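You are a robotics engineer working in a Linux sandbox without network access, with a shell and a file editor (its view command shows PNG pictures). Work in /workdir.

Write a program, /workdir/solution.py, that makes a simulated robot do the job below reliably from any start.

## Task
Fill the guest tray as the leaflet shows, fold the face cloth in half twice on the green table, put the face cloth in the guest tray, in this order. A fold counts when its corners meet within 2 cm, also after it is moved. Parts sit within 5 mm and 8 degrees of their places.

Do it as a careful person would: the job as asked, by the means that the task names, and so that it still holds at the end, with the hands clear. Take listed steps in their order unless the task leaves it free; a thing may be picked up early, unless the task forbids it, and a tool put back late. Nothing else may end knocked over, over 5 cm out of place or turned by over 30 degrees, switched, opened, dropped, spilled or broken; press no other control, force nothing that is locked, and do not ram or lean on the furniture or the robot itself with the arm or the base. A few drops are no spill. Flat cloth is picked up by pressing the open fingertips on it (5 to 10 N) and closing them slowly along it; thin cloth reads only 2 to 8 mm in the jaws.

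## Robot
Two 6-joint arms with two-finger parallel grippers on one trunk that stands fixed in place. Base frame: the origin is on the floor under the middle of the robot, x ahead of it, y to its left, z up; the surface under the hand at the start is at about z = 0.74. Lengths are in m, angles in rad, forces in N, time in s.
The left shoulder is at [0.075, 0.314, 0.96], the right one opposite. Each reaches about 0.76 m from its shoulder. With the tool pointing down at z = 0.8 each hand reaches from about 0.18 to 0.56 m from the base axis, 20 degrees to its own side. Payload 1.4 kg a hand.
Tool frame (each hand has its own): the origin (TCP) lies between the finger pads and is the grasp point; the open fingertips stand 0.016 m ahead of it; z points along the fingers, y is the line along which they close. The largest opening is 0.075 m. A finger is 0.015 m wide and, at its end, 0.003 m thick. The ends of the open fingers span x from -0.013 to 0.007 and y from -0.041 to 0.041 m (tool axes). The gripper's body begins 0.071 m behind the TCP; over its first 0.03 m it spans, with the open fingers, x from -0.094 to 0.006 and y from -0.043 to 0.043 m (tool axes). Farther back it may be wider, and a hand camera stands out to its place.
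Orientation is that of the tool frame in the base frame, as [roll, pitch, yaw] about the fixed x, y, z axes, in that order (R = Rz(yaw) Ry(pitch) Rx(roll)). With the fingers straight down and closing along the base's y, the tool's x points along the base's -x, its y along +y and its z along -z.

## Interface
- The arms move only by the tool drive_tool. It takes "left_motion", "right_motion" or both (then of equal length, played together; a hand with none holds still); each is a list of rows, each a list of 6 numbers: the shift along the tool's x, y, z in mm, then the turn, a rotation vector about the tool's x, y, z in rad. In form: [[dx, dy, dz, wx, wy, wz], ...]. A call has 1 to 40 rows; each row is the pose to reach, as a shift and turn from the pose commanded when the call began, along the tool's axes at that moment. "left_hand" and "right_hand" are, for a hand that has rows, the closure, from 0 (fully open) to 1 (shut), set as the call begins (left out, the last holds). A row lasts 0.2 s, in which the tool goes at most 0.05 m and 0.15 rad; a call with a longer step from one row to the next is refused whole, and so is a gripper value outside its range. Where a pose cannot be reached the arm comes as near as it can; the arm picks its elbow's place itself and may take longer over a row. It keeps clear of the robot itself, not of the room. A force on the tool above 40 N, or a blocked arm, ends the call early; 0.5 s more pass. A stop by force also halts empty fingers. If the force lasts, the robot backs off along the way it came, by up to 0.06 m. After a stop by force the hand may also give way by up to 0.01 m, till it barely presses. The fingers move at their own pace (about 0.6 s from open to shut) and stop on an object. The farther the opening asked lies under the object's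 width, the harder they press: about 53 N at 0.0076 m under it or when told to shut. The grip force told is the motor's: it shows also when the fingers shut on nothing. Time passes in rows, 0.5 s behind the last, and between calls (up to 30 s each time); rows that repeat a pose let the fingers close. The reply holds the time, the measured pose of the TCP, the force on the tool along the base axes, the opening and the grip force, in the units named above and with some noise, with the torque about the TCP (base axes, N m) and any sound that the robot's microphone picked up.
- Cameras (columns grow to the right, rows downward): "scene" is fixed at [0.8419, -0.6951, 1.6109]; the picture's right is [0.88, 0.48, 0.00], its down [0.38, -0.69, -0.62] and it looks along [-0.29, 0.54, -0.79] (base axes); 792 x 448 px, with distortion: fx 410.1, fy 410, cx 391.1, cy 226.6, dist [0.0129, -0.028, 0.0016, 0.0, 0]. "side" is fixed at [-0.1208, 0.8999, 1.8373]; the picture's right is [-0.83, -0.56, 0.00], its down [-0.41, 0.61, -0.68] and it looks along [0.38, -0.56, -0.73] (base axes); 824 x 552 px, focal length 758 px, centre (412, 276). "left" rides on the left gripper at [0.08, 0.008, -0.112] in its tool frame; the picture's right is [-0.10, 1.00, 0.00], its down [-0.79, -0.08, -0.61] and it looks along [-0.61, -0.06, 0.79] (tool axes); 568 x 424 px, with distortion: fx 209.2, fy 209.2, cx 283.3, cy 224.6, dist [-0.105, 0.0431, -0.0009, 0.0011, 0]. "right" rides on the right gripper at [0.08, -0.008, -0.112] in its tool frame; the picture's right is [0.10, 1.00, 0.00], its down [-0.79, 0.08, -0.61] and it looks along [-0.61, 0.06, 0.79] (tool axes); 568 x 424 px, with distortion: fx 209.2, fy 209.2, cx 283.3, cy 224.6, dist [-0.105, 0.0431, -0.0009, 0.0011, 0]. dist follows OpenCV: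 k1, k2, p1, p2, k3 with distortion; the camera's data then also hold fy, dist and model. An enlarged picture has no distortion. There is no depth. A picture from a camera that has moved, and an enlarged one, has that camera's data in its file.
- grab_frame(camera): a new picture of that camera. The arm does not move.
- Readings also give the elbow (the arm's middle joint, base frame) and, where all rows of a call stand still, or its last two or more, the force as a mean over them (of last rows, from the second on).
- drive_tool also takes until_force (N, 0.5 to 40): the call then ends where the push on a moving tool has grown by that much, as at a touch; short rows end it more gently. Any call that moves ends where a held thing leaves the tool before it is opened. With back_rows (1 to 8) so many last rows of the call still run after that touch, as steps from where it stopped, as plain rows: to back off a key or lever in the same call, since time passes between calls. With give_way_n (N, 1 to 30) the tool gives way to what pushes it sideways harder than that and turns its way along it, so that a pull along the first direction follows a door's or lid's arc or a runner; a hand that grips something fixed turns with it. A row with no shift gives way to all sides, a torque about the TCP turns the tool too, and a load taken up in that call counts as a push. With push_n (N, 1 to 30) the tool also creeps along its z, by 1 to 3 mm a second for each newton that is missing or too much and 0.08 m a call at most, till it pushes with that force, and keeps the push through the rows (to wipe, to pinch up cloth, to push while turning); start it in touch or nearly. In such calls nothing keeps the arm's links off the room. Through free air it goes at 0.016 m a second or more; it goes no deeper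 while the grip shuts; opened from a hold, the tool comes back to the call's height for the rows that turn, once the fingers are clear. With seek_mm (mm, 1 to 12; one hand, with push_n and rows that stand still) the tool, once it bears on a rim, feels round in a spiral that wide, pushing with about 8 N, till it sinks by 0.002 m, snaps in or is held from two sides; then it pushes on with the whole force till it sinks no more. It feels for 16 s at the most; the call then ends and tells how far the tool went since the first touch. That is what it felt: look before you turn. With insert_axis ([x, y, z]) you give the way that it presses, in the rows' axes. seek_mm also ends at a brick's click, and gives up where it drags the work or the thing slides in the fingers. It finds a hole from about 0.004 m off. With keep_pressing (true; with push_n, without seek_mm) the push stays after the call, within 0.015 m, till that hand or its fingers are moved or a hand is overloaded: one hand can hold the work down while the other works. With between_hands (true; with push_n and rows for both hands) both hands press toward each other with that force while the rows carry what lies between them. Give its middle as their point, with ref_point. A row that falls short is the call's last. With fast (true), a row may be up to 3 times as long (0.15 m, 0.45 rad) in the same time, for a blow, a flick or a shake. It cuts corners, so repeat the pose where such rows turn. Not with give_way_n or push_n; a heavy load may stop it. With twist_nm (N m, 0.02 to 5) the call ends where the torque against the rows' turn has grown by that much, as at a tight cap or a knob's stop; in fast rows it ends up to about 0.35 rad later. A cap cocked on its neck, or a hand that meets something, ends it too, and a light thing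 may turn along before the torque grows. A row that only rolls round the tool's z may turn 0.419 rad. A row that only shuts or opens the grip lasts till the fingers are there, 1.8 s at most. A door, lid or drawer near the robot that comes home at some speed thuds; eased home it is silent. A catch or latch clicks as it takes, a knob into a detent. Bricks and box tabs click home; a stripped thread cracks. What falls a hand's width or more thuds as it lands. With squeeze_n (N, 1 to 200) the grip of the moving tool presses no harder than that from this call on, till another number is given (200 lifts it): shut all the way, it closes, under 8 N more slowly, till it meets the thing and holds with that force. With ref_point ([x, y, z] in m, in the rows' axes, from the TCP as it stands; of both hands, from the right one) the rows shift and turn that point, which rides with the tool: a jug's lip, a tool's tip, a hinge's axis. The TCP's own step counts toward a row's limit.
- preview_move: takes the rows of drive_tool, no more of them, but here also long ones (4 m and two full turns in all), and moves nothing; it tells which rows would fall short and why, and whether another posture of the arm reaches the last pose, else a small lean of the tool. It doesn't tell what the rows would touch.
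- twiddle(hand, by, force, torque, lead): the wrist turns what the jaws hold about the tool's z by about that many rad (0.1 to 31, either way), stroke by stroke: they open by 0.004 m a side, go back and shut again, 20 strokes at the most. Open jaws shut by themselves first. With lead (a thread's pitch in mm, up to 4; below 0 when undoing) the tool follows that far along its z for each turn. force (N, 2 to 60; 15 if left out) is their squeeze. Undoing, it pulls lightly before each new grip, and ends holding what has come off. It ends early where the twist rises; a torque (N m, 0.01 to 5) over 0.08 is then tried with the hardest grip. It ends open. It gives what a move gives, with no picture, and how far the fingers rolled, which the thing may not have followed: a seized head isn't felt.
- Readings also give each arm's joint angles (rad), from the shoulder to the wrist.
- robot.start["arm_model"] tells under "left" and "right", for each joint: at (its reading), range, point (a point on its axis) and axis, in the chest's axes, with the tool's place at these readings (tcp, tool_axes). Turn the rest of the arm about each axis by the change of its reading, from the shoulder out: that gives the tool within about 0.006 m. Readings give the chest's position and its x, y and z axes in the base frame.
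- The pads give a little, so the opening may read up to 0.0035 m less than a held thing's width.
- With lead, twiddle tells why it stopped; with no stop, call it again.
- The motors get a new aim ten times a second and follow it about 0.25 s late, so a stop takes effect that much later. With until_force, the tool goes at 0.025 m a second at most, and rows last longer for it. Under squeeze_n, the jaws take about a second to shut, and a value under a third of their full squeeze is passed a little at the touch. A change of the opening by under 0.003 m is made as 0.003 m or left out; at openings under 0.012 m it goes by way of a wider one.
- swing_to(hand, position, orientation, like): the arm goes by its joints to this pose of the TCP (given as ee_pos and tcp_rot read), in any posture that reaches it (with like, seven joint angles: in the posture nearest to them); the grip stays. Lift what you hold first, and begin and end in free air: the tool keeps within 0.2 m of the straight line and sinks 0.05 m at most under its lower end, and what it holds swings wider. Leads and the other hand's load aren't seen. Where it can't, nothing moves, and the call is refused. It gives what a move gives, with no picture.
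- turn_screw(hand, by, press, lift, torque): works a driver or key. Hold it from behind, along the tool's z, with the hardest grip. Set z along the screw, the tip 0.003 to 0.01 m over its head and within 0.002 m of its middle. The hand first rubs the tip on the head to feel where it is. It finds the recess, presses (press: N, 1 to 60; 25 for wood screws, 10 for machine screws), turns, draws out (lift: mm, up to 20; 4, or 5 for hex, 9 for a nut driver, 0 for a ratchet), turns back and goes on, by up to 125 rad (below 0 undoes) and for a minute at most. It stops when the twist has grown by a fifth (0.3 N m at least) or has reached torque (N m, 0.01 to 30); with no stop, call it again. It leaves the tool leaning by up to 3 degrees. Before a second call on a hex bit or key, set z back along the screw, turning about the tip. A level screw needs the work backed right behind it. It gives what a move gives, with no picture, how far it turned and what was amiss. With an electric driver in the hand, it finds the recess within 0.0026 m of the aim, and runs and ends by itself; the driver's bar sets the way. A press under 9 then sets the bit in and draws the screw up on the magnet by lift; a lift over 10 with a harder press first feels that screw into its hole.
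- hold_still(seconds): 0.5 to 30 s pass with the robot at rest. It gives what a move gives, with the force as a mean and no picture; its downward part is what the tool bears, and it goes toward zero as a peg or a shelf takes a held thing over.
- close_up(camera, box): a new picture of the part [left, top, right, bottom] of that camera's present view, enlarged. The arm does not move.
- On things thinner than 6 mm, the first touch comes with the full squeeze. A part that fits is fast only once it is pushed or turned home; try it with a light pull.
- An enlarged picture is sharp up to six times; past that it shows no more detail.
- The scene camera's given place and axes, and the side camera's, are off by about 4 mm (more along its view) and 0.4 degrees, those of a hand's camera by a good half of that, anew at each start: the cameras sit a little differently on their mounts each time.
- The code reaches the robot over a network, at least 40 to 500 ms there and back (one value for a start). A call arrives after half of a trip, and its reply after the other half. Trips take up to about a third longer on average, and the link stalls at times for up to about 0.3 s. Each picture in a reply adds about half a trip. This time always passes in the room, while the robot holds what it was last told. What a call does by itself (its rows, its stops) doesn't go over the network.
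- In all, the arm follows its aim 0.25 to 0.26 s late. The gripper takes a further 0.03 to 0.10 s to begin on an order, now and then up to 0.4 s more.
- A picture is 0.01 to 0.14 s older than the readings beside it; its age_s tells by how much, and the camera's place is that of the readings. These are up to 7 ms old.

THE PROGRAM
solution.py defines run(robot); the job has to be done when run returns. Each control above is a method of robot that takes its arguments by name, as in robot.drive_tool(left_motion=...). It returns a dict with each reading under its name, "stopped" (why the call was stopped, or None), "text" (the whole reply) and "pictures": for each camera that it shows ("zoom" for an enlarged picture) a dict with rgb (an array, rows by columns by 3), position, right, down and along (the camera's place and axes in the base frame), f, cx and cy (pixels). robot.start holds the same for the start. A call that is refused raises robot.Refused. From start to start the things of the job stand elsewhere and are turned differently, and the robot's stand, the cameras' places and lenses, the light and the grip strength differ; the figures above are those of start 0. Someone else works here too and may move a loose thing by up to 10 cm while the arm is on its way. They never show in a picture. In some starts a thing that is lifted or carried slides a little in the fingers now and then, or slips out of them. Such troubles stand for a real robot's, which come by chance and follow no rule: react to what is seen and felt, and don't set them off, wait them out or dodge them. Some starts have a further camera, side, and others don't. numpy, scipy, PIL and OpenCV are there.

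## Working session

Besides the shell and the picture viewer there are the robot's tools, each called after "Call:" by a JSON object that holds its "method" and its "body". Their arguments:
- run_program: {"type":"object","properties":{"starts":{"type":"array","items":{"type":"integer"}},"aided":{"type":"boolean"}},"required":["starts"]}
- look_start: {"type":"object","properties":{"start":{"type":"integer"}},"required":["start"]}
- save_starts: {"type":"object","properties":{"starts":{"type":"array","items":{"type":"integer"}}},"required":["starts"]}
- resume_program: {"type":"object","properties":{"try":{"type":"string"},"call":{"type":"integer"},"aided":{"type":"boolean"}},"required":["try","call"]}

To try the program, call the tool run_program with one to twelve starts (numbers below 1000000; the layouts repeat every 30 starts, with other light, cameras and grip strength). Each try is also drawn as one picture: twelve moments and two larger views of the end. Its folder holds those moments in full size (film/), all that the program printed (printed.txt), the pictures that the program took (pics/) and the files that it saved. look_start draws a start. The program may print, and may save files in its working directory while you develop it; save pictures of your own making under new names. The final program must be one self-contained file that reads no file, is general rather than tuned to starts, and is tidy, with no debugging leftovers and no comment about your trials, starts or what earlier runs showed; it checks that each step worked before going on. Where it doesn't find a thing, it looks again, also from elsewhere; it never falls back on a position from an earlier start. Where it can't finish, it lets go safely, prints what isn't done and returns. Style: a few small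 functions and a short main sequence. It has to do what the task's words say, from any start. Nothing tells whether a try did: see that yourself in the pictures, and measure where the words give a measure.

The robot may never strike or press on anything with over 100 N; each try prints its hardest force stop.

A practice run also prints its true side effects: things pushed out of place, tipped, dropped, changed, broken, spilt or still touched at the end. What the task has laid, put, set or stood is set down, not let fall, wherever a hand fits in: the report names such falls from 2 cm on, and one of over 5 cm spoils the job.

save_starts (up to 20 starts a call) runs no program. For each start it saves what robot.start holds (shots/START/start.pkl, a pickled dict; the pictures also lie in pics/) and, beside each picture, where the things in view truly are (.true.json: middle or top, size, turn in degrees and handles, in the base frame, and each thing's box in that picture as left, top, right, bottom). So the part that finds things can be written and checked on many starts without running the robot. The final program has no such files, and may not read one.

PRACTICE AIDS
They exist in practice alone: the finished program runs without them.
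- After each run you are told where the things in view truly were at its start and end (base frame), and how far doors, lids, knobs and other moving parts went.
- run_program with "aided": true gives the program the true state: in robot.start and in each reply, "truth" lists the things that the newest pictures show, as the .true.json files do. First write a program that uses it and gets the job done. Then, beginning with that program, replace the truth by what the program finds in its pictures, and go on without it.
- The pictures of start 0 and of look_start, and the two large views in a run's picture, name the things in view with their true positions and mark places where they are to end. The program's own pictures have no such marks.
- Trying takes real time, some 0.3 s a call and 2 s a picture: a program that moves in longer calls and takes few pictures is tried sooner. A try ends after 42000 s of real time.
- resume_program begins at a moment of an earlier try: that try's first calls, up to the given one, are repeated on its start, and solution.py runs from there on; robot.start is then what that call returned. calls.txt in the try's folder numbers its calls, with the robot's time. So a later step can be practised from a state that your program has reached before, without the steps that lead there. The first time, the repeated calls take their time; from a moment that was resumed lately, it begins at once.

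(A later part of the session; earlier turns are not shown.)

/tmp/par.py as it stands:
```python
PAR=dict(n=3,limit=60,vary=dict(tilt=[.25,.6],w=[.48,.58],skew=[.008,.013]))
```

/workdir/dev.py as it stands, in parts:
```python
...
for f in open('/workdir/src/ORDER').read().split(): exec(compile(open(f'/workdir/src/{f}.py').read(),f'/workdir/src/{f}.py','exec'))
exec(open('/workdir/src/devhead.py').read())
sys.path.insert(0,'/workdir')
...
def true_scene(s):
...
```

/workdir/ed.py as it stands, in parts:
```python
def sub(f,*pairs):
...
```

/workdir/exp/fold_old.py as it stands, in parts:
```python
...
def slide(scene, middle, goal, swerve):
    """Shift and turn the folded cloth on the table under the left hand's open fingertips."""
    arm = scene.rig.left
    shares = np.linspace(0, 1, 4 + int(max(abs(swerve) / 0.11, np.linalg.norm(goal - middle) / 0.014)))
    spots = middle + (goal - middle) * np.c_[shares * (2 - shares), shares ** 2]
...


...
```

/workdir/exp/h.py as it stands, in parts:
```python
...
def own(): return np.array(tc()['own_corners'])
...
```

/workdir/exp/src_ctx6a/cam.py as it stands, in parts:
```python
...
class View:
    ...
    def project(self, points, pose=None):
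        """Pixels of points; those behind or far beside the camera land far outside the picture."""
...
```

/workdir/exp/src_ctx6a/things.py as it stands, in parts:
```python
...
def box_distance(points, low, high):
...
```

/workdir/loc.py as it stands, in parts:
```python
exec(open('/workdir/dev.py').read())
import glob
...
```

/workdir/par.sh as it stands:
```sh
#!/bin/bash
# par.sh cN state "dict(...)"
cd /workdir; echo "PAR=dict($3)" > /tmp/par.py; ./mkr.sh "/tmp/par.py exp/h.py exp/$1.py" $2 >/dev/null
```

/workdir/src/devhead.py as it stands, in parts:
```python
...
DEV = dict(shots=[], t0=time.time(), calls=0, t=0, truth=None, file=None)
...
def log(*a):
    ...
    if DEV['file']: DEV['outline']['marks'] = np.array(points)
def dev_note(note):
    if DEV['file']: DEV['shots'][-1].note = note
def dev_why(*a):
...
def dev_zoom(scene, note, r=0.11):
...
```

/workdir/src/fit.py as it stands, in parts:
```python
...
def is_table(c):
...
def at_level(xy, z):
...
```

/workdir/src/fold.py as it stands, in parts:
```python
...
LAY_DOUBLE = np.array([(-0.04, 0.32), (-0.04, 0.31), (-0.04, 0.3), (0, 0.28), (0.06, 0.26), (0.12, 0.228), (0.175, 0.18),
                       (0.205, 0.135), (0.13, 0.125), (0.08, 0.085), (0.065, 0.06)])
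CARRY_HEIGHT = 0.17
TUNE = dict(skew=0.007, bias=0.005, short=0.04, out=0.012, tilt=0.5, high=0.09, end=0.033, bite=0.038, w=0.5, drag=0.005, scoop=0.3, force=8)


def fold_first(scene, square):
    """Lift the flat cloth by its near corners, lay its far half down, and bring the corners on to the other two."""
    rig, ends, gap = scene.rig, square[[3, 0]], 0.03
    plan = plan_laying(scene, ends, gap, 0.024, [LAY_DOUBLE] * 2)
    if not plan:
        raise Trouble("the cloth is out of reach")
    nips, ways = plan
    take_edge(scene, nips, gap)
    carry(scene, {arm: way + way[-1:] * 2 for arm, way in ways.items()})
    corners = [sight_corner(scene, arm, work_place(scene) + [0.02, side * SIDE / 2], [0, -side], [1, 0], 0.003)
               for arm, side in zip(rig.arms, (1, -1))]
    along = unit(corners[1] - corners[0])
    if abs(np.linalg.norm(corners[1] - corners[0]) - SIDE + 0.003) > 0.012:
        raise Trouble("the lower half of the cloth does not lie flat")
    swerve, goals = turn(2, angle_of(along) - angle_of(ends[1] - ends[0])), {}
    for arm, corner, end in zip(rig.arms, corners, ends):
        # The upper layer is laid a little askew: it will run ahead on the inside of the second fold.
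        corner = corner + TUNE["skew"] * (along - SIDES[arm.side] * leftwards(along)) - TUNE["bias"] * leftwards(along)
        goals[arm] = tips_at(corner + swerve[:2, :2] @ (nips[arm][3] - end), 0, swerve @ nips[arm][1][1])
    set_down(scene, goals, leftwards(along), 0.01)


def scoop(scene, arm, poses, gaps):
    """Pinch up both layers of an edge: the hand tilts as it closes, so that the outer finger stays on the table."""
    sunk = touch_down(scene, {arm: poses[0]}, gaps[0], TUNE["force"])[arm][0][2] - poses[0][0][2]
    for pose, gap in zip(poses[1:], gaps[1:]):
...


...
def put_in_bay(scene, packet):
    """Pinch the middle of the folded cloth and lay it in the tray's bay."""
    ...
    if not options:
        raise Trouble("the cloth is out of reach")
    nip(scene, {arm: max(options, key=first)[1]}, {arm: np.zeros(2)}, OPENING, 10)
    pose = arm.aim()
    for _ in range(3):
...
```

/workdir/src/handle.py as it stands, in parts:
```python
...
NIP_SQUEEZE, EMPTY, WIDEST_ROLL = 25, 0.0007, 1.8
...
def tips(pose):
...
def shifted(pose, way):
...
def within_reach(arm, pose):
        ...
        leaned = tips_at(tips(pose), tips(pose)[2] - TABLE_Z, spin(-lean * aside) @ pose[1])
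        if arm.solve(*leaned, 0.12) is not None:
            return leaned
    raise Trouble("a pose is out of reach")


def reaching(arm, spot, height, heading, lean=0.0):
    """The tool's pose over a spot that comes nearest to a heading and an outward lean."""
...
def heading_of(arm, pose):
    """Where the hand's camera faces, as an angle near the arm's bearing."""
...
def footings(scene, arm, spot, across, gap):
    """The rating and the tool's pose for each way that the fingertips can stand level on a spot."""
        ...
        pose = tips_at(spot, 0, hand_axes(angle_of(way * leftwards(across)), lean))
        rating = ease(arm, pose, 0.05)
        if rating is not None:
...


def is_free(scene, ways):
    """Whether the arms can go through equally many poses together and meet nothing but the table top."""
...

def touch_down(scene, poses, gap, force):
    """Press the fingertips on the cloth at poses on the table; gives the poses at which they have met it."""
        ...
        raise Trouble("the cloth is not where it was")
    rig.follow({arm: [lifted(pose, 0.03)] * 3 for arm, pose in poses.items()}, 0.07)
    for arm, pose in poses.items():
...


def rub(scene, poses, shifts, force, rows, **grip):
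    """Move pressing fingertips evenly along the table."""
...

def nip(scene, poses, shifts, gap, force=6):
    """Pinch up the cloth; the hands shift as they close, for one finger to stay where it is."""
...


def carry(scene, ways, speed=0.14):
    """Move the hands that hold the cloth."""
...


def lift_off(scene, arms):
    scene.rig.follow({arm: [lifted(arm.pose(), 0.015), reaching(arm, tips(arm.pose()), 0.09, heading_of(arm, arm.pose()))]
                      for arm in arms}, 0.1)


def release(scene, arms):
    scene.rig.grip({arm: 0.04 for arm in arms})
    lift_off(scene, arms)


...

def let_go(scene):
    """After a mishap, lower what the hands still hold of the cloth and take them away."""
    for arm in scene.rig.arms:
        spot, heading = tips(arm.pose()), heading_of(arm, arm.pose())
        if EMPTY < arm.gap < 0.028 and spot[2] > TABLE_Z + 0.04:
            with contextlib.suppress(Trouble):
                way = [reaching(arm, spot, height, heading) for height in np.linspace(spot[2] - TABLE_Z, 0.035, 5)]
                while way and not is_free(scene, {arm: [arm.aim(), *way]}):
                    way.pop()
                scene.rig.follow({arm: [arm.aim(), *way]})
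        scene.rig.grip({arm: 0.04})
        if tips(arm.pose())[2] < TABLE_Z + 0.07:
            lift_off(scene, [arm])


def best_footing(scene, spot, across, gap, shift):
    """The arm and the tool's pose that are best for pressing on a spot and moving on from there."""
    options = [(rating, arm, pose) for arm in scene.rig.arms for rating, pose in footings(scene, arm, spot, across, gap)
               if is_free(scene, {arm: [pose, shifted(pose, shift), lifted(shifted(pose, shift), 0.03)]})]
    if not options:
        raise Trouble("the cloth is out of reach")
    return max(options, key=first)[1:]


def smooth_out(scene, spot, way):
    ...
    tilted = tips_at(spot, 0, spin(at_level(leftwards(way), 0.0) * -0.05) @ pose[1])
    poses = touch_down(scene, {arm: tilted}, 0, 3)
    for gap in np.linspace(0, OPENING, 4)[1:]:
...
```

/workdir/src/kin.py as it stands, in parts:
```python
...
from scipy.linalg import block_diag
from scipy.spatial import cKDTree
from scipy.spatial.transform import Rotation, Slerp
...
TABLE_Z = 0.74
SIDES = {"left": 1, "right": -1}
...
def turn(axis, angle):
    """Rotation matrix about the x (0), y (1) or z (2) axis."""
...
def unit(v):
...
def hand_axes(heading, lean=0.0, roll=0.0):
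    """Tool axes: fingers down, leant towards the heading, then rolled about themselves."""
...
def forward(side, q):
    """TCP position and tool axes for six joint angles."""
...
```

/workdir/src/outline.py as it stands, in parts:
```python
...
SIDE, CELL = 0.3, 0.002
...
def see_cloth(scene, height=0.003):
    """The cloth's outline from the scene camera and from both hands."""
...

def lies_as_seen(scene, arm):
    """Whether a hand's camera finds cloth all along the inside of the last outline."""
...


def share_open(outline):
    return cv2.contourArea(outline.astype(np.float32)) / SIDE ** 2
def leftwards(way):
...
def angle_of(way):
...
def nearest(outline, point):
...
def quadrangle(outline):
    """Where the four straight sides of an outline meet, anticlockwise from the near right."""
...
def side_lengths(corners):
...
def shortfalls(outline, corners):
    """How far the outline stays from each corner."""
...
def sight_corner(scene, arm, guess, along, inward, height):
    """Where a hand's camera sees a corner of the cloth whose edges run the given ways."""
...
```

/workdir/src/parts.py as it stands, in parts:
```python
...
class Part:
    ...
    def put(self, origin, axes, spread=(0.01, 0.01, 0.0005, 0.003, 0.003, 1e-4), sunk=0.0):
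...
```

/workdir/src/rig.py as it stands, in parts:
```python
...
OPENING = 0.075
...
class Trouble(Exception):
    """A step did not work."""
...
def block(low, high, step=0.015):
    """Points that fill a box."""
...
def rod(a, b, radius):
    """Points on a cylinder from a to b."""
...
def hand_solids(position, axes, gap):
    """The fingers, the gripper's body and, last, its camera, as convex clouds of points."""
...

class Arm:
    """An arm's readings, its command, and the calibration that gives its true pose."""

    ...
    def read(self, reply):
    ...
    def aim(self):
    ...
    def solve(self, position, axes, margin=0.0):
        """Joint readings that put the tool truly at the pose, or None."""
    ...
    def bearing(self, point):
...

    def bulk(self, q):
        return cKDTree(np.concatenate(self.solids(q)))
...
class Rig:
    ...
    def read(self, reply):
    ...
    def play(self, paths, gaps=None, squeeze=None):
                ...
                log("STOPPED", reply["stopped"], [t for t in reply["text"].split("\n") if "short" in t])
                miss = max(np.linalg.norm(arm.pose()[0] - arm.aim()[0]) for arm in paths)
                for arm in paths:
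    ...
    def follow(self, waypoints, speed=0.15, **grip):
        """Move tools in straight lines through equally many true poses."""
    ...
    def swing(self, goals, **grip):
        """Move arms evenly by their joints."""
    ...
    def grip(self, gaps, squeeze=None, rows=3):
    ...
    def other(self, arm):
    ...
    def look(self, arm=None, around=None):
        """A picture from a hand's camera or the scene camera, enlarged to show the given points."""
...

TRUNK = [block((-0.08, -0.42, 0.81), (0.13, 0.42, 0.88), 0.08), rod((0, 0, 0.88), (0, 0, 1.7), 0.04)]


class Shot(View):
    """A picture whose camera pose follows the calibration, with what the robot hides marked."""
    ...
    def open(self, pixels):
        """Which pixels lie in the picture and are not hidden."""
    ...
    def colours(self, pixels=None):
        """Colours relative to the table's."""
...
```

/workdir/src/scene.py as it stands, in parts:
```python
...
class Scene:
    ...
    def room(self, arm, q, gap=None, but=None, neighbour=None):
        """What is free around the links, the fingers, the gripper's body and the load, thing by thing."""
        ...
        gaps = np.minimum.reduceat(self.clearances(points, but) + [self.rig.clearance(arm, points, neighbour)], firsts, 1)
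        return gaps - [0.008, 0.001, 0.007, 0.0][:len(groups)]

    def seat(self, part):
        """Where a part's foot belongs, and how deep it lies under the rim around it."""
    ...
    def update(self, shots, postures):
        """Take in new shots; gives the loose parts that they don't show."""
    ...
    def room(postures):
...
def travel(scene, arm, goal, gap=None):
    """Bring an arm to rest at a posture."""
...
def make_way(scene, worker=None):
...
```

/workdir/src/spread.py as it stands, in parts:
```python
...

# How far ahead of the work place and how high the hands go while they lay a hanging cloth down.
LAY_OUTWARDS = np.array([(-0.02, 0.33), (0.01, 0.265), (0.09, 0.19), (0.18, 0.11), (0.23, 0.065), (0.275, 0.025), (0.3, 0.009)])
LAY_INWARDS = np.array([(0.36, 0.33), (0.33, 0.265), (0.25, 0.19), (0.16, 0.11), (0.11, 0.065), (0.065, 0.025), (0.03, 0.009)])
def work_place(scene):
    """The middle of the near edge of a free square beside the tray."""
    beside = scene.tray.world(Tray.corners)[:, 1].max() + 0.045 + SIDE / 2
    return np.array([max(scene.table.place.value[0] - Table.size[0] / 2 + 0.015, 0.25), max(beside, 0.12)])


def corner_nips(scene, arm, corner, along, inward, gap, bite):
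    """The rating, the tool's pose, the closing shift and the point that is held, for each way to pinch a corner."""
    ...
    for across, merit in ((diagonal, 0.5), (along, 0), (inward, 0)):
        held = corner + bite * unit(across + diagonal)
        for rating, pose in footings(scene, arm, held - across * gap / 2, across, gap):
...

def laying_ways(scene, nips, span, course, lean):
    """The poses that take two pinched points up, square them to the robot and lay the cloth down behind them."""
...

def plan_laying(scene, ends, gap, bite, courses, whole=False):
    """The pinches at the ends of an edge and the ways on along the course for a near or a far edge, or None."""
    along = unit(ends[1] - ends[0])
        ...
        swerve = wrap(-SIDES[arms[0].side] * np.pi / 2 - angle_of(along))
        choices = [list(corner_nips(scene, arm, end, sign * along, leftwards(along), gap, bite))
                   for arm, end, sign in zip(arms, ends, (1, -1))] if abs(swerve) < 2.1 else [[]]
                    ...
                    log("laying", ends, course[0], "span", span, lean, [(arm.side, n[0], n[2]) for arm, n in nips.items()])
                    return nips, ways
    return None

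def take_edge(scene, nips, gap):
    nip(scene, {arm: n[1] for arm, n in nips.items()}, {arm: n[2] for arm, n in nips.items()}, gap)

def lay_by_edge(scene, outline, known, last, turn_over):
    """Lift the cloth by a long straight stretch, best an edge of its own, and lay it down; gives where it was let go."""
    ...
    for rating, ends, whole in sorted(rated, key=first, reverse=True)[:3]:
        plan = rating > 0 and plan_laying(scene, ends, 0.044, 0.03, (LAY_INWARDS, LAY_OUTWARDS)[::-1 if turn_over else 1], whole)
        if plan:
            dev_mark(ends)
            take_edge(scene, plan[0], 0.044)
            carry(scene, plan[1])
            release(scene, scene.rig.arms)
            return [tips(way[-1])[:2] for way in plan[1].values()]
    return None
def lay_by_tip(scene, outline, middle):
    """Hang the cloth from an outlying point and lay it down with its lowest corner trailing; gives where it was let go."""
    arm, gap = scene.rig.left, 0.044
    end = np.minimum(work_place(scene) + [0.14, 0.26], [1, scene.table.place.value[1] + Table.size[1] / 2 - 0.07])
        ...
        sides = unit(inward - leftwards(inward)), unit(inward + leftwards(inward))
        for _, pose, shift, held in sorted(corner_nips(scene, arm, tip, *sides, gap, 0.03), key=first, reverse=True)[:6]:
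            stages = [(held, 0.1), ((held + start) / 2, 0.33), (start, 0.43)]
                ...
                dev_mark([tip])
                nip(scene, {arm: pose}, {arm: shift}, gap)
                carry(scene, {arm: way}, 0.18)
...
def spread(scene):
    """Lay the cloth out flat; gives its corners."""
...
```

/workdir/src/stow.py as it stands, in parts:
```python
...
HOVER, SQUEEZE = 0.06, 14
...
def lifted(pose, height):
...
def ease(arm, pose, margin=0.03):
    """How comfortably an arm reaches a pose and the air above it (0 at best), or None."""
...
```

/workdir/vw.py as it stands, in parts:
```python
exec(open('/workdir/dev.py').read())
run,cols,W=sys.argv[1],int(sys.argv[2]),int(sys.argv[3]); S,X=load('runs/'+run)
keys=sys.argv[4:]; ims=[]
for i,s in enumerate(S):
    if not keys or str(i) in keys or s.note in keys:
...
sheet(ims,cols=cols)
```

```bash
cd /workdir && cp -r src exp/src_ctx7a && cat > /tmp/e.py <<'E'
from ed import sub
sub('src/rig.py',
'''class Arm:
    """An arm's readings''','''HULL = np.concatenate(hand_solids(0, np.eye(3), 0.05))
HULL = HULL[ConvexHull(HULL).vertices]
TRUNK = [block((-0.08, -0.42, 0.81), (0.13, 0.42, 0.88), 0.08), rod((0, 0, 0.88), (0, 0, 1.7), 0.04)]


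class Arm:
    """An arm's readings''',
'''TRUNK = [block((-0.08, -0.42, 0.81), (0.13, 0.42, 0.88), 0.08), rod((0, 0, 0.88), (0, 0, 1.7), 0.04)]


class Shot''','class Shot',
'''    def bulk(self, q):''','''    def leeway(self, q):
        """How much nearer to its trunk the robot would let the hand come."""
        position, axes = forward(self.side, q)
        return box_distance(HULL @ axes.T + position, *TRUNK[0][[0, -1]]).min() - 0.036

    def bulk(self, q):''',
"np.linalg.norm(arm.pose()[0] - arm.aim()[0]) for arm in paths)","np.linalg.norm((arm.pose()[0] - arm.aim()[0])[:2]) for arm in paths)")
sub('src/kin.py','import cKDTree','import ConvexHull, cKDTree')
sub('src/scene.py','''        return gaps - [0.008''','''        gaps[-1, 2] = min(gaps[-1, 2], arm.leeway(q) + 0.007)
        return gaps - [0.008''')
sub('src/outline.py',('def lies_as_seen','def share_open'),'''def confirm_outline(scene, arm):
    """Make sure that a hand's camera finds cloth all along the inside of the last outline."""
    shot = scene.rig.look(arm)
    inside = scene.outline + 0.012 * leftwards(unit(np.roll(scene.outline, -5, 0) - np.roll(scene.outline, 5, 0)))
    pixels = shot.project(at_level(inside, TABLE_Z + 0.004))
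    if np.mean(is_table(shot.colours(pixels)) * shot.open(pixels)) > 0.15:
        raise Trouble("the cloth is not where it was")


''')
sub('src/handle.py','''        if arm.solve(*leaned, 0.12) is not None:
''','''        q = arm.solve(*leaned, 0.12)
        if q is not None and arm.leeway(q) > 0.003:
''',
('def touch_down','    rig.follow({arm: [lifted(pose, 0.03)] * 3'),'''def hover(scene, poses, gap):
    for arm, pose in poses.items():
        travel(scene, arm, arm.solve(*lifted(pose, HOVER)), max(gap, 1e-4))


def touch_down(scene, poses, force):
    """Press the hovering fingertips on the cloth at poses on the table; gives the poses at which they have met it."""
    rig = scene.rig
''',
('def nip(','def carry('),'''def nip(scene, poses, shifts, force=6):
    """Pinch up the cloth, shifting the hands as they close for one finger to stay; gives the points that are held."""
    poses = touch_down(scene, poses, force)
    poses = rub(scene, poses, shifts, force, 4, gaps={arm: 0.0 for arm in poses}, squeeze=NIP_SQUEEZE)
    log("shut", [(arm.gap * 1000, (tips(arm.pose()) - tips(pose)) * 1000) for arm, pose in poses.items()])
    held = {arm: tips(arm.pose())[:2] for arm in poses}
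    carry(scene, {arm: [lifted(pose, 0.005), lifted(pose, 0.025)] for arm, pose in poses.items()})
    return held


''',
('def lift_off','def release'),'''def lift_off(scene, arms):
    try:
        scene.rig.follow({arm: [lifted(arm.pose(), 0.015), reaching(arm, tips(arm.pose()), 0.09, heading_of(arm, arm.pose()))]
                          for arm in arms}, 0.1)
    except Trouble:
        scene.rig.swing({arm: arm.q - [0, 0.2, 0, 0, 0, 0] for arm in arms})


''',
('def let_go','def best_footing'),'''def let_go(scene):
    """After a mishap, lower what the hands still hold of the cloth on to the work place and take them away."""
    def holds(arm):
        return EMPTY < arm.gap < 0.028 and tips(arm.pose())[2] > TABLE_Z + 0.05
    for arm in sorted(scene.rig.arms[::-1], key=holds):
        spot, heading = tips(arm.pose()), heading_of(arm, arm.pose())
        with contextlib.suppress(Trouble):
            if holds(arm) and not holds(scene.rig.other(arm)):
                make_way(scene, arm)
                stages = [(0.1, spot[2] - TABLE_Z), *np.linspace((0.13, spot[2] - TABLE_Z), (0.18, 0.035), 5)]
                way = [reaching(arm, work_place(scene) + [ahead, 0], height, heading) for ahead, height in stages]
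                while way and not is_free(scene, {arm: way}):
                    way.pop()
                scene.rig.follow({arm: [arm.aim(), *way]})
        with contextlib.suppress(Trouble):
            scene.rig.grip({arm: 0.045})
            if tips(arm.pose())[2] < TABLE_Z + 0.07:
                lift_off(scene, [arm])


''',
'''    poses = touch_down(scene, {arm: tilted}, 0, 3)''','''    hover(scene, {arm: tilted}, 0)
    poses = touch_down(scene, {arm: tilted}, 3)''',
'''        rating = ease(arm, pose, 0.05)''','''        rating = ease(arm, pose, np.array([0.05, 0.05, 0.15, 0.05, 0.05, 0.05]))''')
sub('src/spread.py',('def take_edge','def lay_by_edge'),'',
'''            take_edge(scene, plan[0], 0.044)
            carry(scene, plan[1])
            release(scene, scene.rig.arms)
            return [tips(way[-1])[:2] for way in plan[1].values()]''','''            poses, shifts, ways = plan
            hover(scene, poses, NIP_GAP)
            nip(scene, poses, shifts)
            carry(scene, ways)
            release(scene, scene.rig.arms)
            return [tips(way[-1])[:2] for way in ways.values()]''',
'plan_laying(scene, ends, 0.044, 0.03, ','plan_laying(scene, ends, ',
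'def plan_laying(scene, ends, gap, bite, courses, whole=False):\n    """The pinches at the ends of an edge and the ways on','def plan_laying(scene, ends, courses, whole=False):\n    """The poses and shifts that pinch the ends of an edge and the ways on',
'leftwards(along), gap, bite))','leftwards(along)))',
'return nips, ways','return {arm: n[1] for arm, n in nips.items()}, {arm: n[2] for arm, n in nips.items()}, ways',
'along, inward, gap, bite):','along, inward):',
('        held = corner + bite','def laying_ways'),'''        held = corner + BITE * unit(across + diagonal)
        for rating, pose in footings(scene, arm, held - across * NIP_GAP / 2, across, NIP_GAP):
            yield rating + merit, pose, across * 0.4 * NIP_GAP, held


''',
'arm, gap = scene.rig.left, 0.044','arm = scene.rig.left',
'*sides, gap, 0.03)','*sides)',
'''                nip(scene, {arm: pose}, {arm: shift}, gap)''','''                hover(scene, {arm: pose}, NIP_GAP)
                nip(scene, {arm: pose}, {arm: shift})''',
'# How far ahead of the work place','NIP_GAP, BITE = 0.042, 0.032\n# How far ahead of the work place')
sub('src/fold.py',('def fold_first','    along = unit(corners[1] - corners[0])'),'''def fold_first(scene, square):
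    """Lift the flat cloth by its near corners, lay its far half down, and bring the corners on to the other two."""
    rig, ends = scene.rig, square[[3, 0]]
    edge = unit(ends[1] - ends[0])
    plan = plan_laying(scene, ends, [LAY_DOUBLE] * 2)
    if not plan:
        raise Trouble("the cloth is out of reach")
    poses, shifts, ways = plan
    hover(scene, poses, NIP_GAP)
    errors = [sight_corner(scene, arm, end, SIDES[arm.side] * edge, leftwards(edge), 0.005) - end for arm, end in zip(rig.arms, ends)]
    if np.abs(errors).max() > 0.02:
        raise Trouble("the cloth is not where it was")
    held = nip(scene, {arm: shifted(poses[arm], 0.7 * error) for arm, error in zip(rig.arms, errors)}, shifts)
    ends = ends + 0.7 * np.array(errors)
    carry(scene, {arm: way[:-1] + [way[-2]] * 2 for arm, way in ways.items()})
    corners = [sight_corner(scene, arm, work_place(scene) + [0.02, side * SIDE / 2], [0, -side], [1, 0], 0.003)
               for arm, side in zip(rig.arms, (1, -1))]
''',
'''swerve[:2, :2] @ (nips[arm][3] - end), 0, swerve @ nips[arm][1][1])''','''swerve[:2, :2] @ (held[arm] - end), 0, swerve @ poses[arm][1])
        log("goal", arm.side, end, held[arm], corner, tips(goals[arm]))''',
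'(0.08, 0.085), (0.065, 0.06)])','(0.08, 0.085), (0.065, 0.06), (0.03, 0.012)])',
'''    sunk = touch_down(scene, {arm: poses[0]}, gaps[0], TUNE["force"])''','''    hover(scene, {arm: poses[0]}, gaps[0])
    confirm_outline(scene, arm)
    sunk = touch_down(scene, {arm: poses[0]}, TUNE["force"])''',
'''    nip(scene, {arm: max(options, key=first)[1]}, {arm: np.zeros(2)}, OPENING, 10)
''','''    poses = {arm: max(options, key=first)[1]}
    hover(scene, poses, OPENING)
    confirm_outline(scene, arm)
    nip(scene, poses, {arm: np.zeros(2)}, 10)
''')
E
cp /tmp/e.py e_tmp.py; python3 e_tmp.py; cat ed.py; grep -n "def lay_by_edge" -B4 src/spread.py
cat > kin2.py <<'E'
exec(open('/workdir/dev.py').read())
wp=work_place
for s in range(30):
    sc=true_scene(s); sc.heap=None
    for p in sc.parts: p.put(sc.seat(p)[0],np.eye(3)); p.stowed=True
    lc=sc.leaflet.corners(); out=[]
    for x in (.25,.27,.29):
        w=wp(sc); 
        if w[0]>x+.019 and x<.29: continue
        w[0]=max(w[0],x); work_place=lambda sc:w.copy()
        near=w+np.array([[.015,.15],[.015,-.15]]); far=w+np.array([[.315,-.15],[.315,.15]]); r=''
        for ends,course in ((near,LAY_DOUBLE),(near,LAY_INWARDS),(far,LAY_OUTWARDS),(near,LAY_OUTWARDS),(far,LAY_INWARDS)):
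            p=plan_laying(sc,ends,[course]*2); r+='-' if not p else 'd' if all(np.abs(v).min()>.005 for v in p[1].values()) else 'o'
        out.append((round(w[0],2),r))
    print(s,'y',w[1].round(2),'leaflet x',lc[:,0].min().round(2),'ymax',lc[:,1].max().round(2),*[f'{a} {b}' for a,b in out],flush=True)
E
time python3 kin2.py
```

```text
def sub(f,*pairs):
    s=open(f).read()
    for a,b in zip(pairs[::2],pairs[1::2]):
        if isinstance(a,tuple):
            i=s.index(a[0]); j=s.index(a[1],i) if a[1] else len(s); s=s[:i]+b+s[j:]
        else:
            assert s.count(a)==1,(f,a,s.count(a)); s=s.replace(a,b)
    open(f,'w').write(s)
64-                    return {arm: n[1] for arm, n in nips.items()}, {arm: n[2] for arm, n in nips.items()}, ways
65-    return None
66-
67-
68:def lay_by_edge(scene, outline, known, last, turn_over):
0 y 0.16 leaflet x 0.74 ymax 0.16 0.28 ddddd 0.29 ddddd
1 y 0.12 leaflet x 0.64 ymax 0.05 0.25 ddddd 0.27 ddddd 0.29 ddddd
2 y 0.19 leaflet x 0.74 ymax 0.21 0.28 ddddd 0.29 ddddd
3 y 0.12 leaflet x 0.74 ymax 0.06 0.28 ddddd 0.29 ddddd
4 y 0.12 leaflet x 0.69 ymax 0.11 0.25 ddddd 0.27 ddddd 0.29 ddddd
5 y 0.12 leaflet x 0.74 ymax 0.11 0.28 ddddd 0.29 ddddd
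6 y 0.18 leaflet x 0.79 ymax 0.16 0.33 ddddd
7 y 0.15 leaflet x 0.74 ymax 0.16 0.28 ddddd 0.29 ddddd
8 y 0.12 leaflet x 0.79 ymax 0.01 0.33 ddddd
9 y 0.14 leaflet x 0.69 ymax 0.11 0.25 ddddd 0.27 ddddd 0.29 ddddd
10 y 0.12 leaflet x 0.74 ymax 0.11 0.28 ddddd 0.29 ddodo
11 y 0.23 leaflet x 0.59 ymax 0.36 0.25 ddodo 0.27 ddodo 0.29 dd---
12 y 0.14 leaflet x 0.69 ymax 0.11 0.25 ddddd 0.27 ddddd 0.29 ddddd
13 y 0.12 leaflet x 0.74 ymax 0.11 0.28 ddddd 0.29 ddddd
14 y 0.12 leaflet x 0.64 ymax 0.01 0.25 ddddd 0.27 ddddd 0.29 ddddd
15 y 0.2 leaflet x 0.74 ymax 0.16 0.28 ddddd 0.29 ddddd
16 y 0.12 leaflet x 0.69 ymax 0.16 0.25 ddddd 0.27 ddddd 0.29 ddddd
17 y 0.12 leaflet x 0.79 ymax 0.06 0.33 ddddd
18 y 0.12 leaflet x 0.65 ymax 0.16 0.25 ddddd 0.27 ddddd 0.29 ddddd
19 y 0.12 leaflet x 0.69 ymax 0.06 0.25 ddddd 0.27 ddddd 0.29 ddddd
20 y 0.23 leaflet x 0.79 ymax 0.21 0.33 dd-dd
21 y 0.12 leaflet x 0.74 ymax 0.01 0.28 ddddd 0.29 ddddd
22 y 0.14 leaflet x 0.74 ymax 0.11 0.28 ddddd 0.29 ddddd
23 y 0.12 leaflet x 0.69 ymax 0.06 0.25 ddddd 0.27 ddddd 0.29 ddddd
24 y 0.16 leaflet x 0.69 ymax 0.16 0.25 ddddd 0.27 ddddd 0.29 ddddd
25 y 0.12 leaflet x 0.74 ymax 0.01 0.28 ddddd 0.29 ddddd
26 y 0.13 leaflet x 0.6 ymax 0.21 0.25 ddddd 0.27 ddddd 0.29 ddodo
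27 y 0.13 leaflet x 0.74 ymax 0.11 0.28 ddddd 0.29 ddodo
28 y 0.21 leaflet x 0.69 ymax 0.21 0.25 ddddd 0.27 ddddd 0.29 ddddd
29 y 0.12 leaflet x 0.64 ymax 0.06 0.25 ddddd 0.27 ddddd 0.29 ddddd
real	3m45.781s
user	3m45.610s
sys	0m0.190s
```

```bash
cd /workdir && sed -i 's/+ 0.015, 0.25), max(beside/+ 0.015, 0.26), max(beside/' src/spread.py && cat >> exp/h.py <<'E'
def peer(scene,target,az,rise,r=.035,arms=None,ds=(.12,.16,.09)):
    for d,up,aside,arm in itertools.product(ds,(.2,.35,.05),(0,.35,-.35,.65,-.65),arms or scene.rig.arms[::-1]):
        eye=target+d*np.array([np.cos(az),np.sin(az),rise]); axes=hand_axes(az+np.pi+aside,np.pi/2-np.arctan(rise)-up)
        q=arm.solve(eye-axes@arm.eye[0],axes,.03)
        if q is not None and scene.room(arm,q,.03).min()>.003 and tips(arm.pose(q))[2]>.785:
            if not arms: make_way(scene,arm)
            try: travel(scene,arm,q,.03)
            except Trouble: continue
            s=scene.rig.look(arm,target+block([-r,-r,-.012],[r,r,.012],1)*[.7,.7,1]); s.note='low'; log('peer',np.degrees(az),rise,arm.side,d,up,aside); return s
    log('no view',np.degrees(az),rise)
E
cat > exp/d6.py <<'E'
def main(scene,rig,L,R):
    Q=quadrangle(see_cloth(scene,.012))
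    for az,rise in PAR.get('views',[]): peer(scene,at_level(Q[0]+.012*unit(Q[2]-Q[0]),.752),np.radians(az),rise)
    make_way(scene)
    for force,ang,off,rows in PAR['nips']:
        d=unit(Q[0]-Q[2]); pose=max(footings(scene,R,Q.mean(0)+off*d,turn(2,np.radians(ang))[:2,:2]@d,OPENING),key=first)[1]
        hover(scene,{R:pose},OPENING); P=touch_down(scene,{R:pose},force)
        for g in np.linspace(OPENING,0,rows+1)[1:]:
            rub(scene,P,{R:np.zeros(2)},force,2,gaps={R:g},squeeze=PAR.get('sq',25)); log('shut',force,ang,off,R.gap*1000,(tips(R.pose())[2]-.74)*1000)
        rig.follow({R:[lifted(P[R],PAR['lift'])]*2},.06); log('lifted',R.gap*1000); dev_zoom(scene,'held')
        rig.follow({R:[lifted(P[R],.004)]*2},.06); rig.grip({R:OPENING},rows=4); lift_off(scene,[R]); dev_zoom(scene,'after')
        if len(PAR['nips'])>1: Q=quadrangle(see_cloth(scene,.012))
E
./par.sh d6 runs/050_start7/packet0.pkl "views=[(270,.3),(245,.25),(225,.25),(225,.5),(205,.25),(180,.25),(160,.1),(135,.1),(115,.15)],nips=[(10,90,0,1),(20,90,0,1),(10,45,0,1),(10,-45,0,1),(10,0,0,1)],lift=.06"; cat r.sh
```

```text
#!/bin/bash
# r.sh RUN notes... : short log + sheet
cd /workdir; R=$1; shift; grep -v "miss\|nudge\|name\|resumed\|SAVED\|real time\|seen" runs/${R}_start0/log.txt | cut -c${CUT:-15-125}; python3 vw.py ${R}_start0 ${C:-3} ${W:-380} "$@"
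```

Call:
{"method": "resume_program", "body": {"try": "050_start7", "call": 311, "aided": true}}

```text
start 7: the program ran to its end; ended at 855 s after 113 calls; force stops 0; side effects: none; picture: runs/052_start7/film.png
truly, at the start (base frame, m): guest tray middle [0.494, -0.202, 0.753], turned -70.0 degrees; round soap dish middle [0.515, 0.358, 0.751], turned 13.0 degrees; round honey soap middle [0.33, 0.288, 0.754], turned -59.0 degrees; hand salve pot middle [0.596, 0.236, 0.761], turned 71.0 degrees; votive candle middle [0.444, 0.223, 0.765], turned 167.0 degrees; lip balm tube middle [0.38, 0.367, 0.773], turned -87.0 degrees; face cloth middle [0.545, 0.084, 0.763], its own corners [[0.569, 0.08, 0.743], [0.575, -0.022, 0.749], [0.522, 0.102, 0.8], [0.602, 0.194, 0.743]], 23% lying open; green table top [0.61, 0.05, 0.74], turned -90.0 degrees; guest tray top [0.445, -0.22, 0.746], turned -70.0 degrees
truly, at the end (base frame, m): guest tray middle [0.494, -0.202, 0.753], turned -70.0 degrees; round soap dish middle [0.569, -0.111, 0.757], turned -57.0 degrees; round honey soap middle [0.569, -0.113, 0.766], turned -127.0 degrees; hand salve pot middle [0.618, -0.178, 0.767], turned -48.0 degrees; votive candle middle [0.596, -0.243, 0.771], turned -35.0 degrees; lip balm tube middle [0.562, -0.187, 0.779], turned 64.0 degrees; face cloth middle [0.343, 0.048, 0.759], its own corners [[0.291, 0.0, 0.743], [0.279, -0.015, 0.749], [0.285, -0.019, 0.753], [0.297, 0.026, 0.743]], 21% lying open; green table top [0.61, 0.05, 0.74], turned -90.0 degrees; guest tray top [0.445, -0.22, 0.746], turned -70.0 degrees
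```

```bash
cd /workdir && ls runs | tail -1; grep -E "peer|no view|shut|lifted|held|after|rror|Troub" runs/052_start7/log.txt | cut -c14-150; python3 vw.py 052_start7 5 390 low held after
```

```text
052_start7
] peer 270.0 0.3 right 0.12 0.2 0.35
] peer 245.0 0.25 right 0.12 0.2 0
] peer 225.0 0.25 right 0.12 0.2 0
] peer 225.0 0.5 right 0.12 0.2 0
] peer 205.0 0.25 right 0.09 0.2 0
] peer 180.0 0.25 right 0.09 0.2 0
] no view 160.0 0.1
] no view 135.0 0.1
] peer 115.0 0.15 right 0.12 0.2 0.65
] shut 10 90 0 13.9 13.45
] lifted 13.3
0] held [[[293, 3, 52], [283, -11, 48], [285, -10, 61], [292, 14, 35]], 0.17] [[[354.0, 58.0, 812.0], 0.0133]]
1] after [[[284, 8, 7], [275, -12, 8], [281, -13, 16], [287, 16, 3]], 0.27] [[[356.0, 62.0, 830.0], 0.0751]]
4] shut 20 90 0 16.5 10.9861
4] lifted 15.4
5] held [[[286, 5, 69], [277, -10, 68], [282, -12, 81], [288, 8, 51]], 0.16] [[[356.0, 57.0, 809.0], 0.0154]]
6] after [[[284, 2, 5], [273, -15, 7], [280, -15, 15], [282, 19, 3]], 0.26] [[[358.0, 60.0, 829.0], 0.0745]]
9] shut 10 45 0 19.4 12.8629
9] lifted 16.8
0] held [[[285, 41, 31], [278, 30, 19], [283, 18, 38], [293, 43, 19]], 0.14] [[[352.0, 55.0, 809.0], 0.0168]]
1] after [[[283, 3, 3], [271, -13, 7], [279, -13, 14], [291, 30, 3]], 0.24] [[[355.0, 59.0, 824.0], 0.0751]]
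4] shut 10 -45 0 23.2 16.5883
4] lifted 19.4
5] held [[[321, -1, 23], [311, -14, 23], [308, -14, 39], [331, 28, 10]], 0.14] [[[348.0, 50.0, 813.0], 0.0194]]
6] after [[[288, -6, 3], [274, -18, 6], [281, -18, 14], [295, 17, 3]], 0.24] [[[351.0, 52.0, 825.0], 0.0751]]
9] shut 10 0 0 25.8 14.8277
9] lifted 22.3
0] held [[[318, 32, 19], [309, 22, 11], [307, 10, 33], [325, 46, 14]], 0.15] [[[344.0, 48.0, 811.0], 0.0223]]
1] after [[[291, 0, 3], [279, -15, 9], [285, -19, 13], [297, 26, 3]], 0.21] [[[347.0, 51.0, 829.0], 0.0751]]
```

View /workdir/v/s.png

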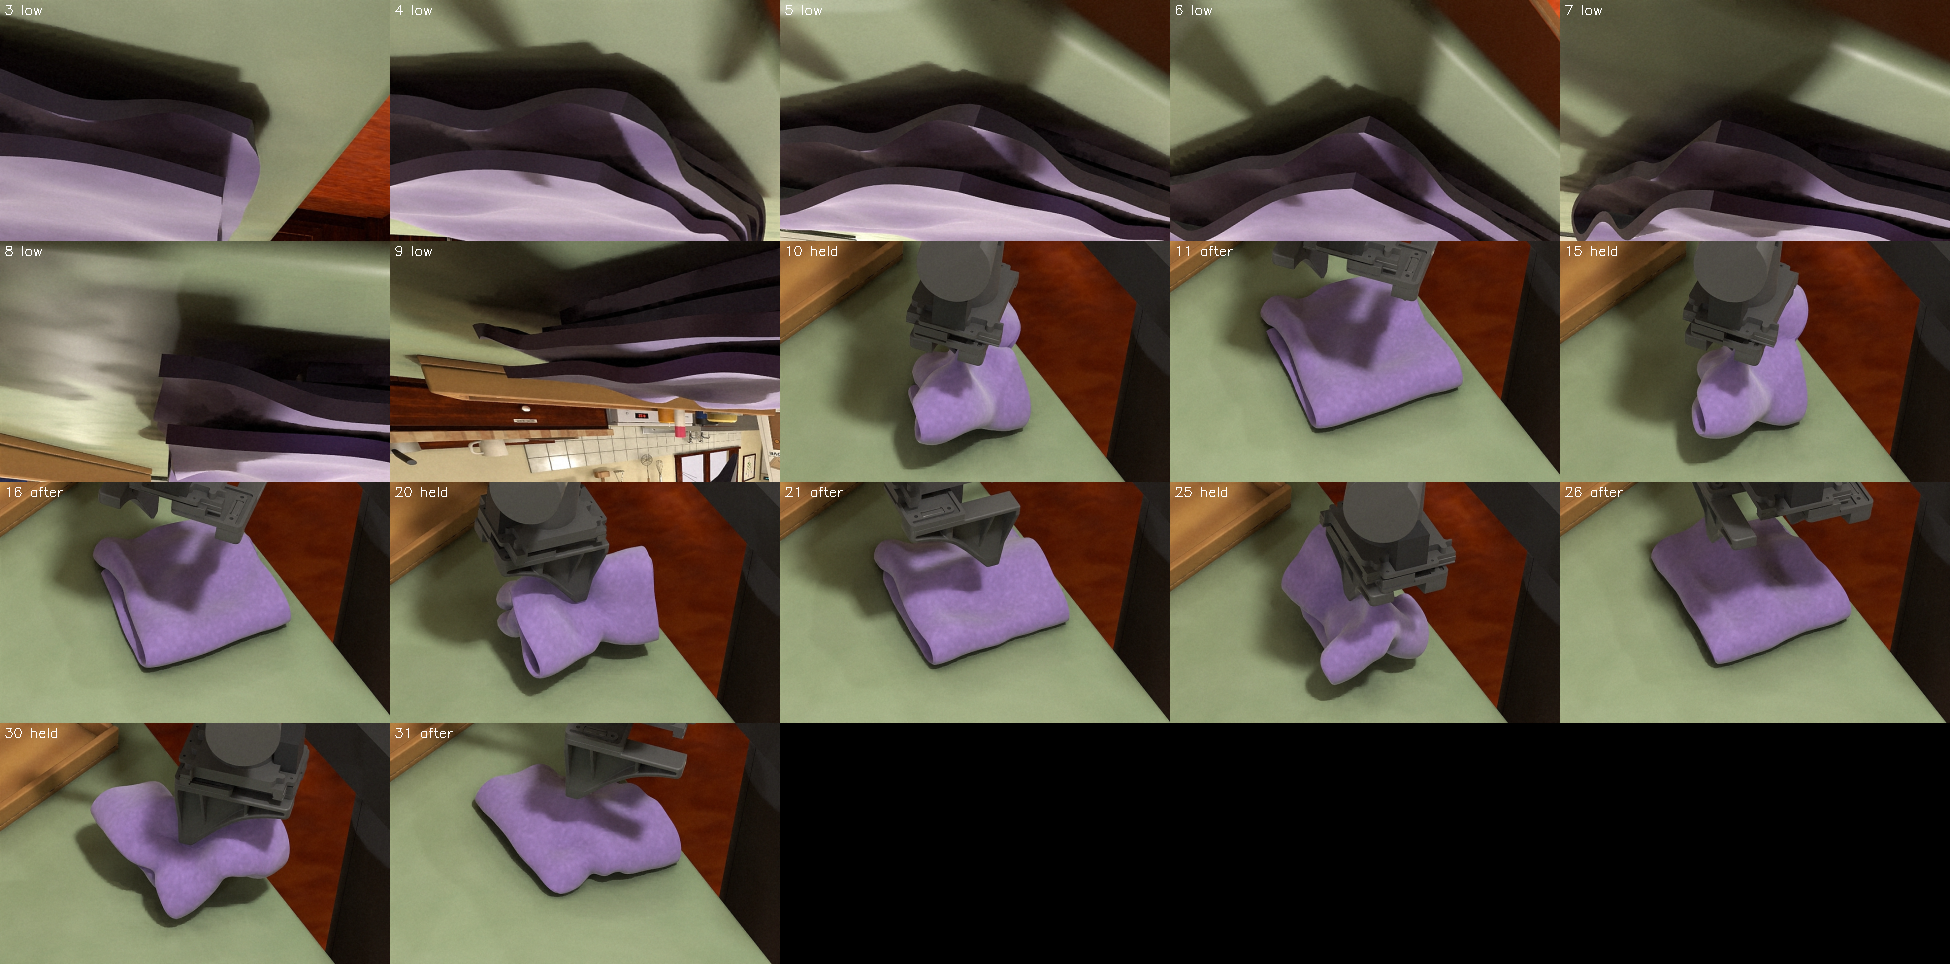

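```bash
cd /workdir
cat > src/corners.py <<'E'


# ------------------------------------------------- the corners of the layers

def peer(scene, target, azimuth, elevation):
    """A close shot of a point from a direction, or None if no camera gets there."""
    way = np.r_[np.cos(elevation) * turn(2, azimuth)[:2, 0], np.sin(elevation)]
    options = []
    for arm, aside, lean, roll in itertools.product(scene.rig.arms, np.arange(-3, 4) * 0.4, np.arange(-3, 6) * 0.22, np.arange(-3, 4) * 0.6):
        axes = hand_axes(arm.bearing(target) + aside, lean, roll)
        right, down, along = -way @ axes @ arm.eye[1]
        for distance in (0.13, 0.18, 0.23) if abs(right) < 0.8 * along and -0.7 * along < down < -0.25 * along else ():
            q = arm.solve(target + distance * way - axes @ arm.eye[0], axes, 0.08)
            if q is not None and tips(arm.pose(q))[2] > TABLE_Z + 0.06:
                options.append((np.linalg.norm(q - arm.goal) + 10 * distance, arm, q))
    for _, arm, q in sorted(options, key=first):
        if scene.room(arm, q, OPENING).min() > 0.008:
            with contextlib.suppress(Trouble):
                make_way(scene, arm)
                travel(scene, arm, q, OPENING)
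                return scene.rig.look(arm, target + block([-0.025, -0.025, -0.01], [0.025, 0.025, 0.01], 1))
    return None


def corner_shots(scene, corner, inward):
    target = at_level(corner + 0.012 * inward, TABLE_Z + 0.012)
    shots = []
    for aside, elevation in ((-0.7, 0.7), (-0.2, 0.6), (0.2, 0.75), (0.7, 0.7), (0, 1.15)):
        shots.append(peer(scene, target, angle_of(-inward) + aside, elevation))
        log("peer", aside, elevation, shots[-1] and (shots[-1].arm.side, np.linalg.norm(shots[-1].position - target)))
        if shots[-1]:
            dev_note("layers", (corner, inward))
    return [shot for shot in shots if shot]
E
echo "kin cam rig fit things parts survey scene stow outline handle spread corners fold" > src/ORDER
python3 - <<'E'
from ed import sub
sub('src/devhead.py','''def dev_note(note):
    if DEV['file']: DEV['shots'][-1].note = note''','''def dev_note(note, more=None):
    if DEV['file']: DEV['shots'][-1].note = note; DEV['shots'][-1].hands = more''')
sub('src/fold.py','np.zeros(2)}, 10)','np.zeros(2)}, TUNE["press"])','force=8)','force=8, press=18)')
E
cat > exp/d7.py <<'E'
def main(scene,rig,L,R):
    TUNE.update(PAR)
    Q=quadrangle(see_cloth(scene,.012))
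    if PAR.get('views'): corner_shots(scene,Q[0],unit(Q[2]-Q[0])); make_way(scene)
    put_in_bay(scene,Q); make_way(scene); dev_zoom(scene,'LAID',.14)
    if PAR.get('views'):
        o=see_cloth(scene,.018); Q=quadrangle(o); log('inbay',side_lengths(Q),shortfalls(o,Q)); c=nearest(Q,own().mean(0)[:2]); corner_shots(scene,c,unit(Q.mean(0)-c))
E
./par.sh d7 runs/050_start7/packet2.pkl "views=1"
```

```text
DUPLICATE def peer
```

Call:
{"method": "resume_program", "body": {"try": "050_start7", "call": 615, "aided": true}}

```text
start 7: the program ran to its end; ended at 1356 s after 49 calls; force stops 0; side effects: none; picture: runs/053_start7/film.png
truly, at the start (base frame, m): guest tray middle [0.494, -0.202, 0.753], turned -70.0 degrees; round soap dish middle [0.515, 0.358, 0.751], turned 13.0 degrees; round honey soap middle [0.33, 0.288, 0.754], turned -59.0 degrees; hand salve pot middle [0.596, 0.236, 0.761], turned 71.0 degrees; votive candle middle [0.444, 0.223, 0.765], turned 167.0 degrees; lip balm tube middle [0.38, 0.367, 0.773], turned -87.0 degrees; face cloth middle [0.545, 0.084, 0.763], its own corners [[0.569, 0.08, 0.743], [0.575, -0.022, 0.749], [0.522, 0.102, 0.8], [0.602, 0.194, 0.743]], 23% lying open; green table top [0.61, 0.05, 0.74], turned -90.0 degrees; guest tray top [0.445, -0.22, 0.746], turned -70.0 degrees
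truly, at the end (base frame, m): guest tray middle [0.494, -0.202, 0.753], turned -70.0 degrees; round soap dish middle [0.569, -0.111, 0.757], turned -57.0 degrees; round honey soap middle [0.569, -0.113, 0.766], turned -127.0 degrees; hand salve pot middle [0.618, -0.178, 0.767], turned -48.0 degrees; votive candle middle [0.596, -0.242, 0.771], turned -35.0 degrees; lip balm tube middle [0.562, -0.187, 0.779], turned 64.0 degrees; face cloth middle [0.452, -0.22, 0.768], its own corners [[0.382, -0.169, 0.749], [0.404, -0.29, 0.749], [0.38, -0.278, 0.751], [0.406, -0.286, 0.766]], 21% lying open; green table top [0.61, 0.05, 0.74], turned -90.0 degrees; guest tray top [0.445, -0.22, 0.746], turned -70.0 degrees
```

```bash
cd /workdir; grep -E "peer|pressed|shut|carried|LAID|inbay|rror|Troub|STOP" runs/053_start7/log.txt | cut -c14-150; python3 vw.py 053_start7 5 390 layers carried LAID
```

```text
3] peer -169.9069 0.7 right 0.09 0.05 0
3] peer -0.7 0.7 [right, 0.1126]
4] peer -141.259 0.6 right 0.12 0.2 0
4] peer -0.2 0.6 [right, 0.1432]
5] peer -118.3407 0.75 right 0.12 0.2 0
5] peer 0.2 0.75 [right, 0.1513]
6] peer -89.6928 0.7 right 0.12 0.2 0
6] peer 0.7 0.7 [right, 0.1489]
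7] peer -129.7999 1.15 right 0.12 0.2 0
7] peer 0 1.15 [right, 0.1854]
8] pressed [[[366.9675, 55.9968, 12.6635], [0.1052, -1.6739, -1.2686], [-0.2, -0.7, 18.1]]]
8] shut [[14.5, [-0.7079, -1.5119, -2.1884]]]
9] carried [[[367, -212, 9], [379, -348, 135], [363, -345, 140], [386, -350, 165]], 0.16] [[[419.0, -275.0, 911.0], 0.0128]]
12] LAID [[[382, -169, 9], [404, -290, 9], [380, -279, 11], [406, -287, 27]], 0.21] []
15] inbay [0.1341, 0.134, 0.1317, 0.1517] [0.0097, 0.0055, 0.0145, 0.002]
16] peer -167.9752 0.7 right 0.12 0.2 0
16] peer -0.7 0.7 [right, 0.1497]
17] peer -139.3273 0.6 right 0.12 0.2 0
17] peer -0.2 0.6 [right, 0.1415]
18] peer -116.409 0.75 right 0.12 0.2 0
18] peer 0.2 0.75 [right, 0.1526]
19] peer -87.7611 0.7 right 0.12 0.2 0
19] peer 0.7 0.7 [right, 0.1504]
20] peer -127.8681 1.15 right 0.12 0.2 0
20] peer 0 1.15 [right, 0.1856]
```

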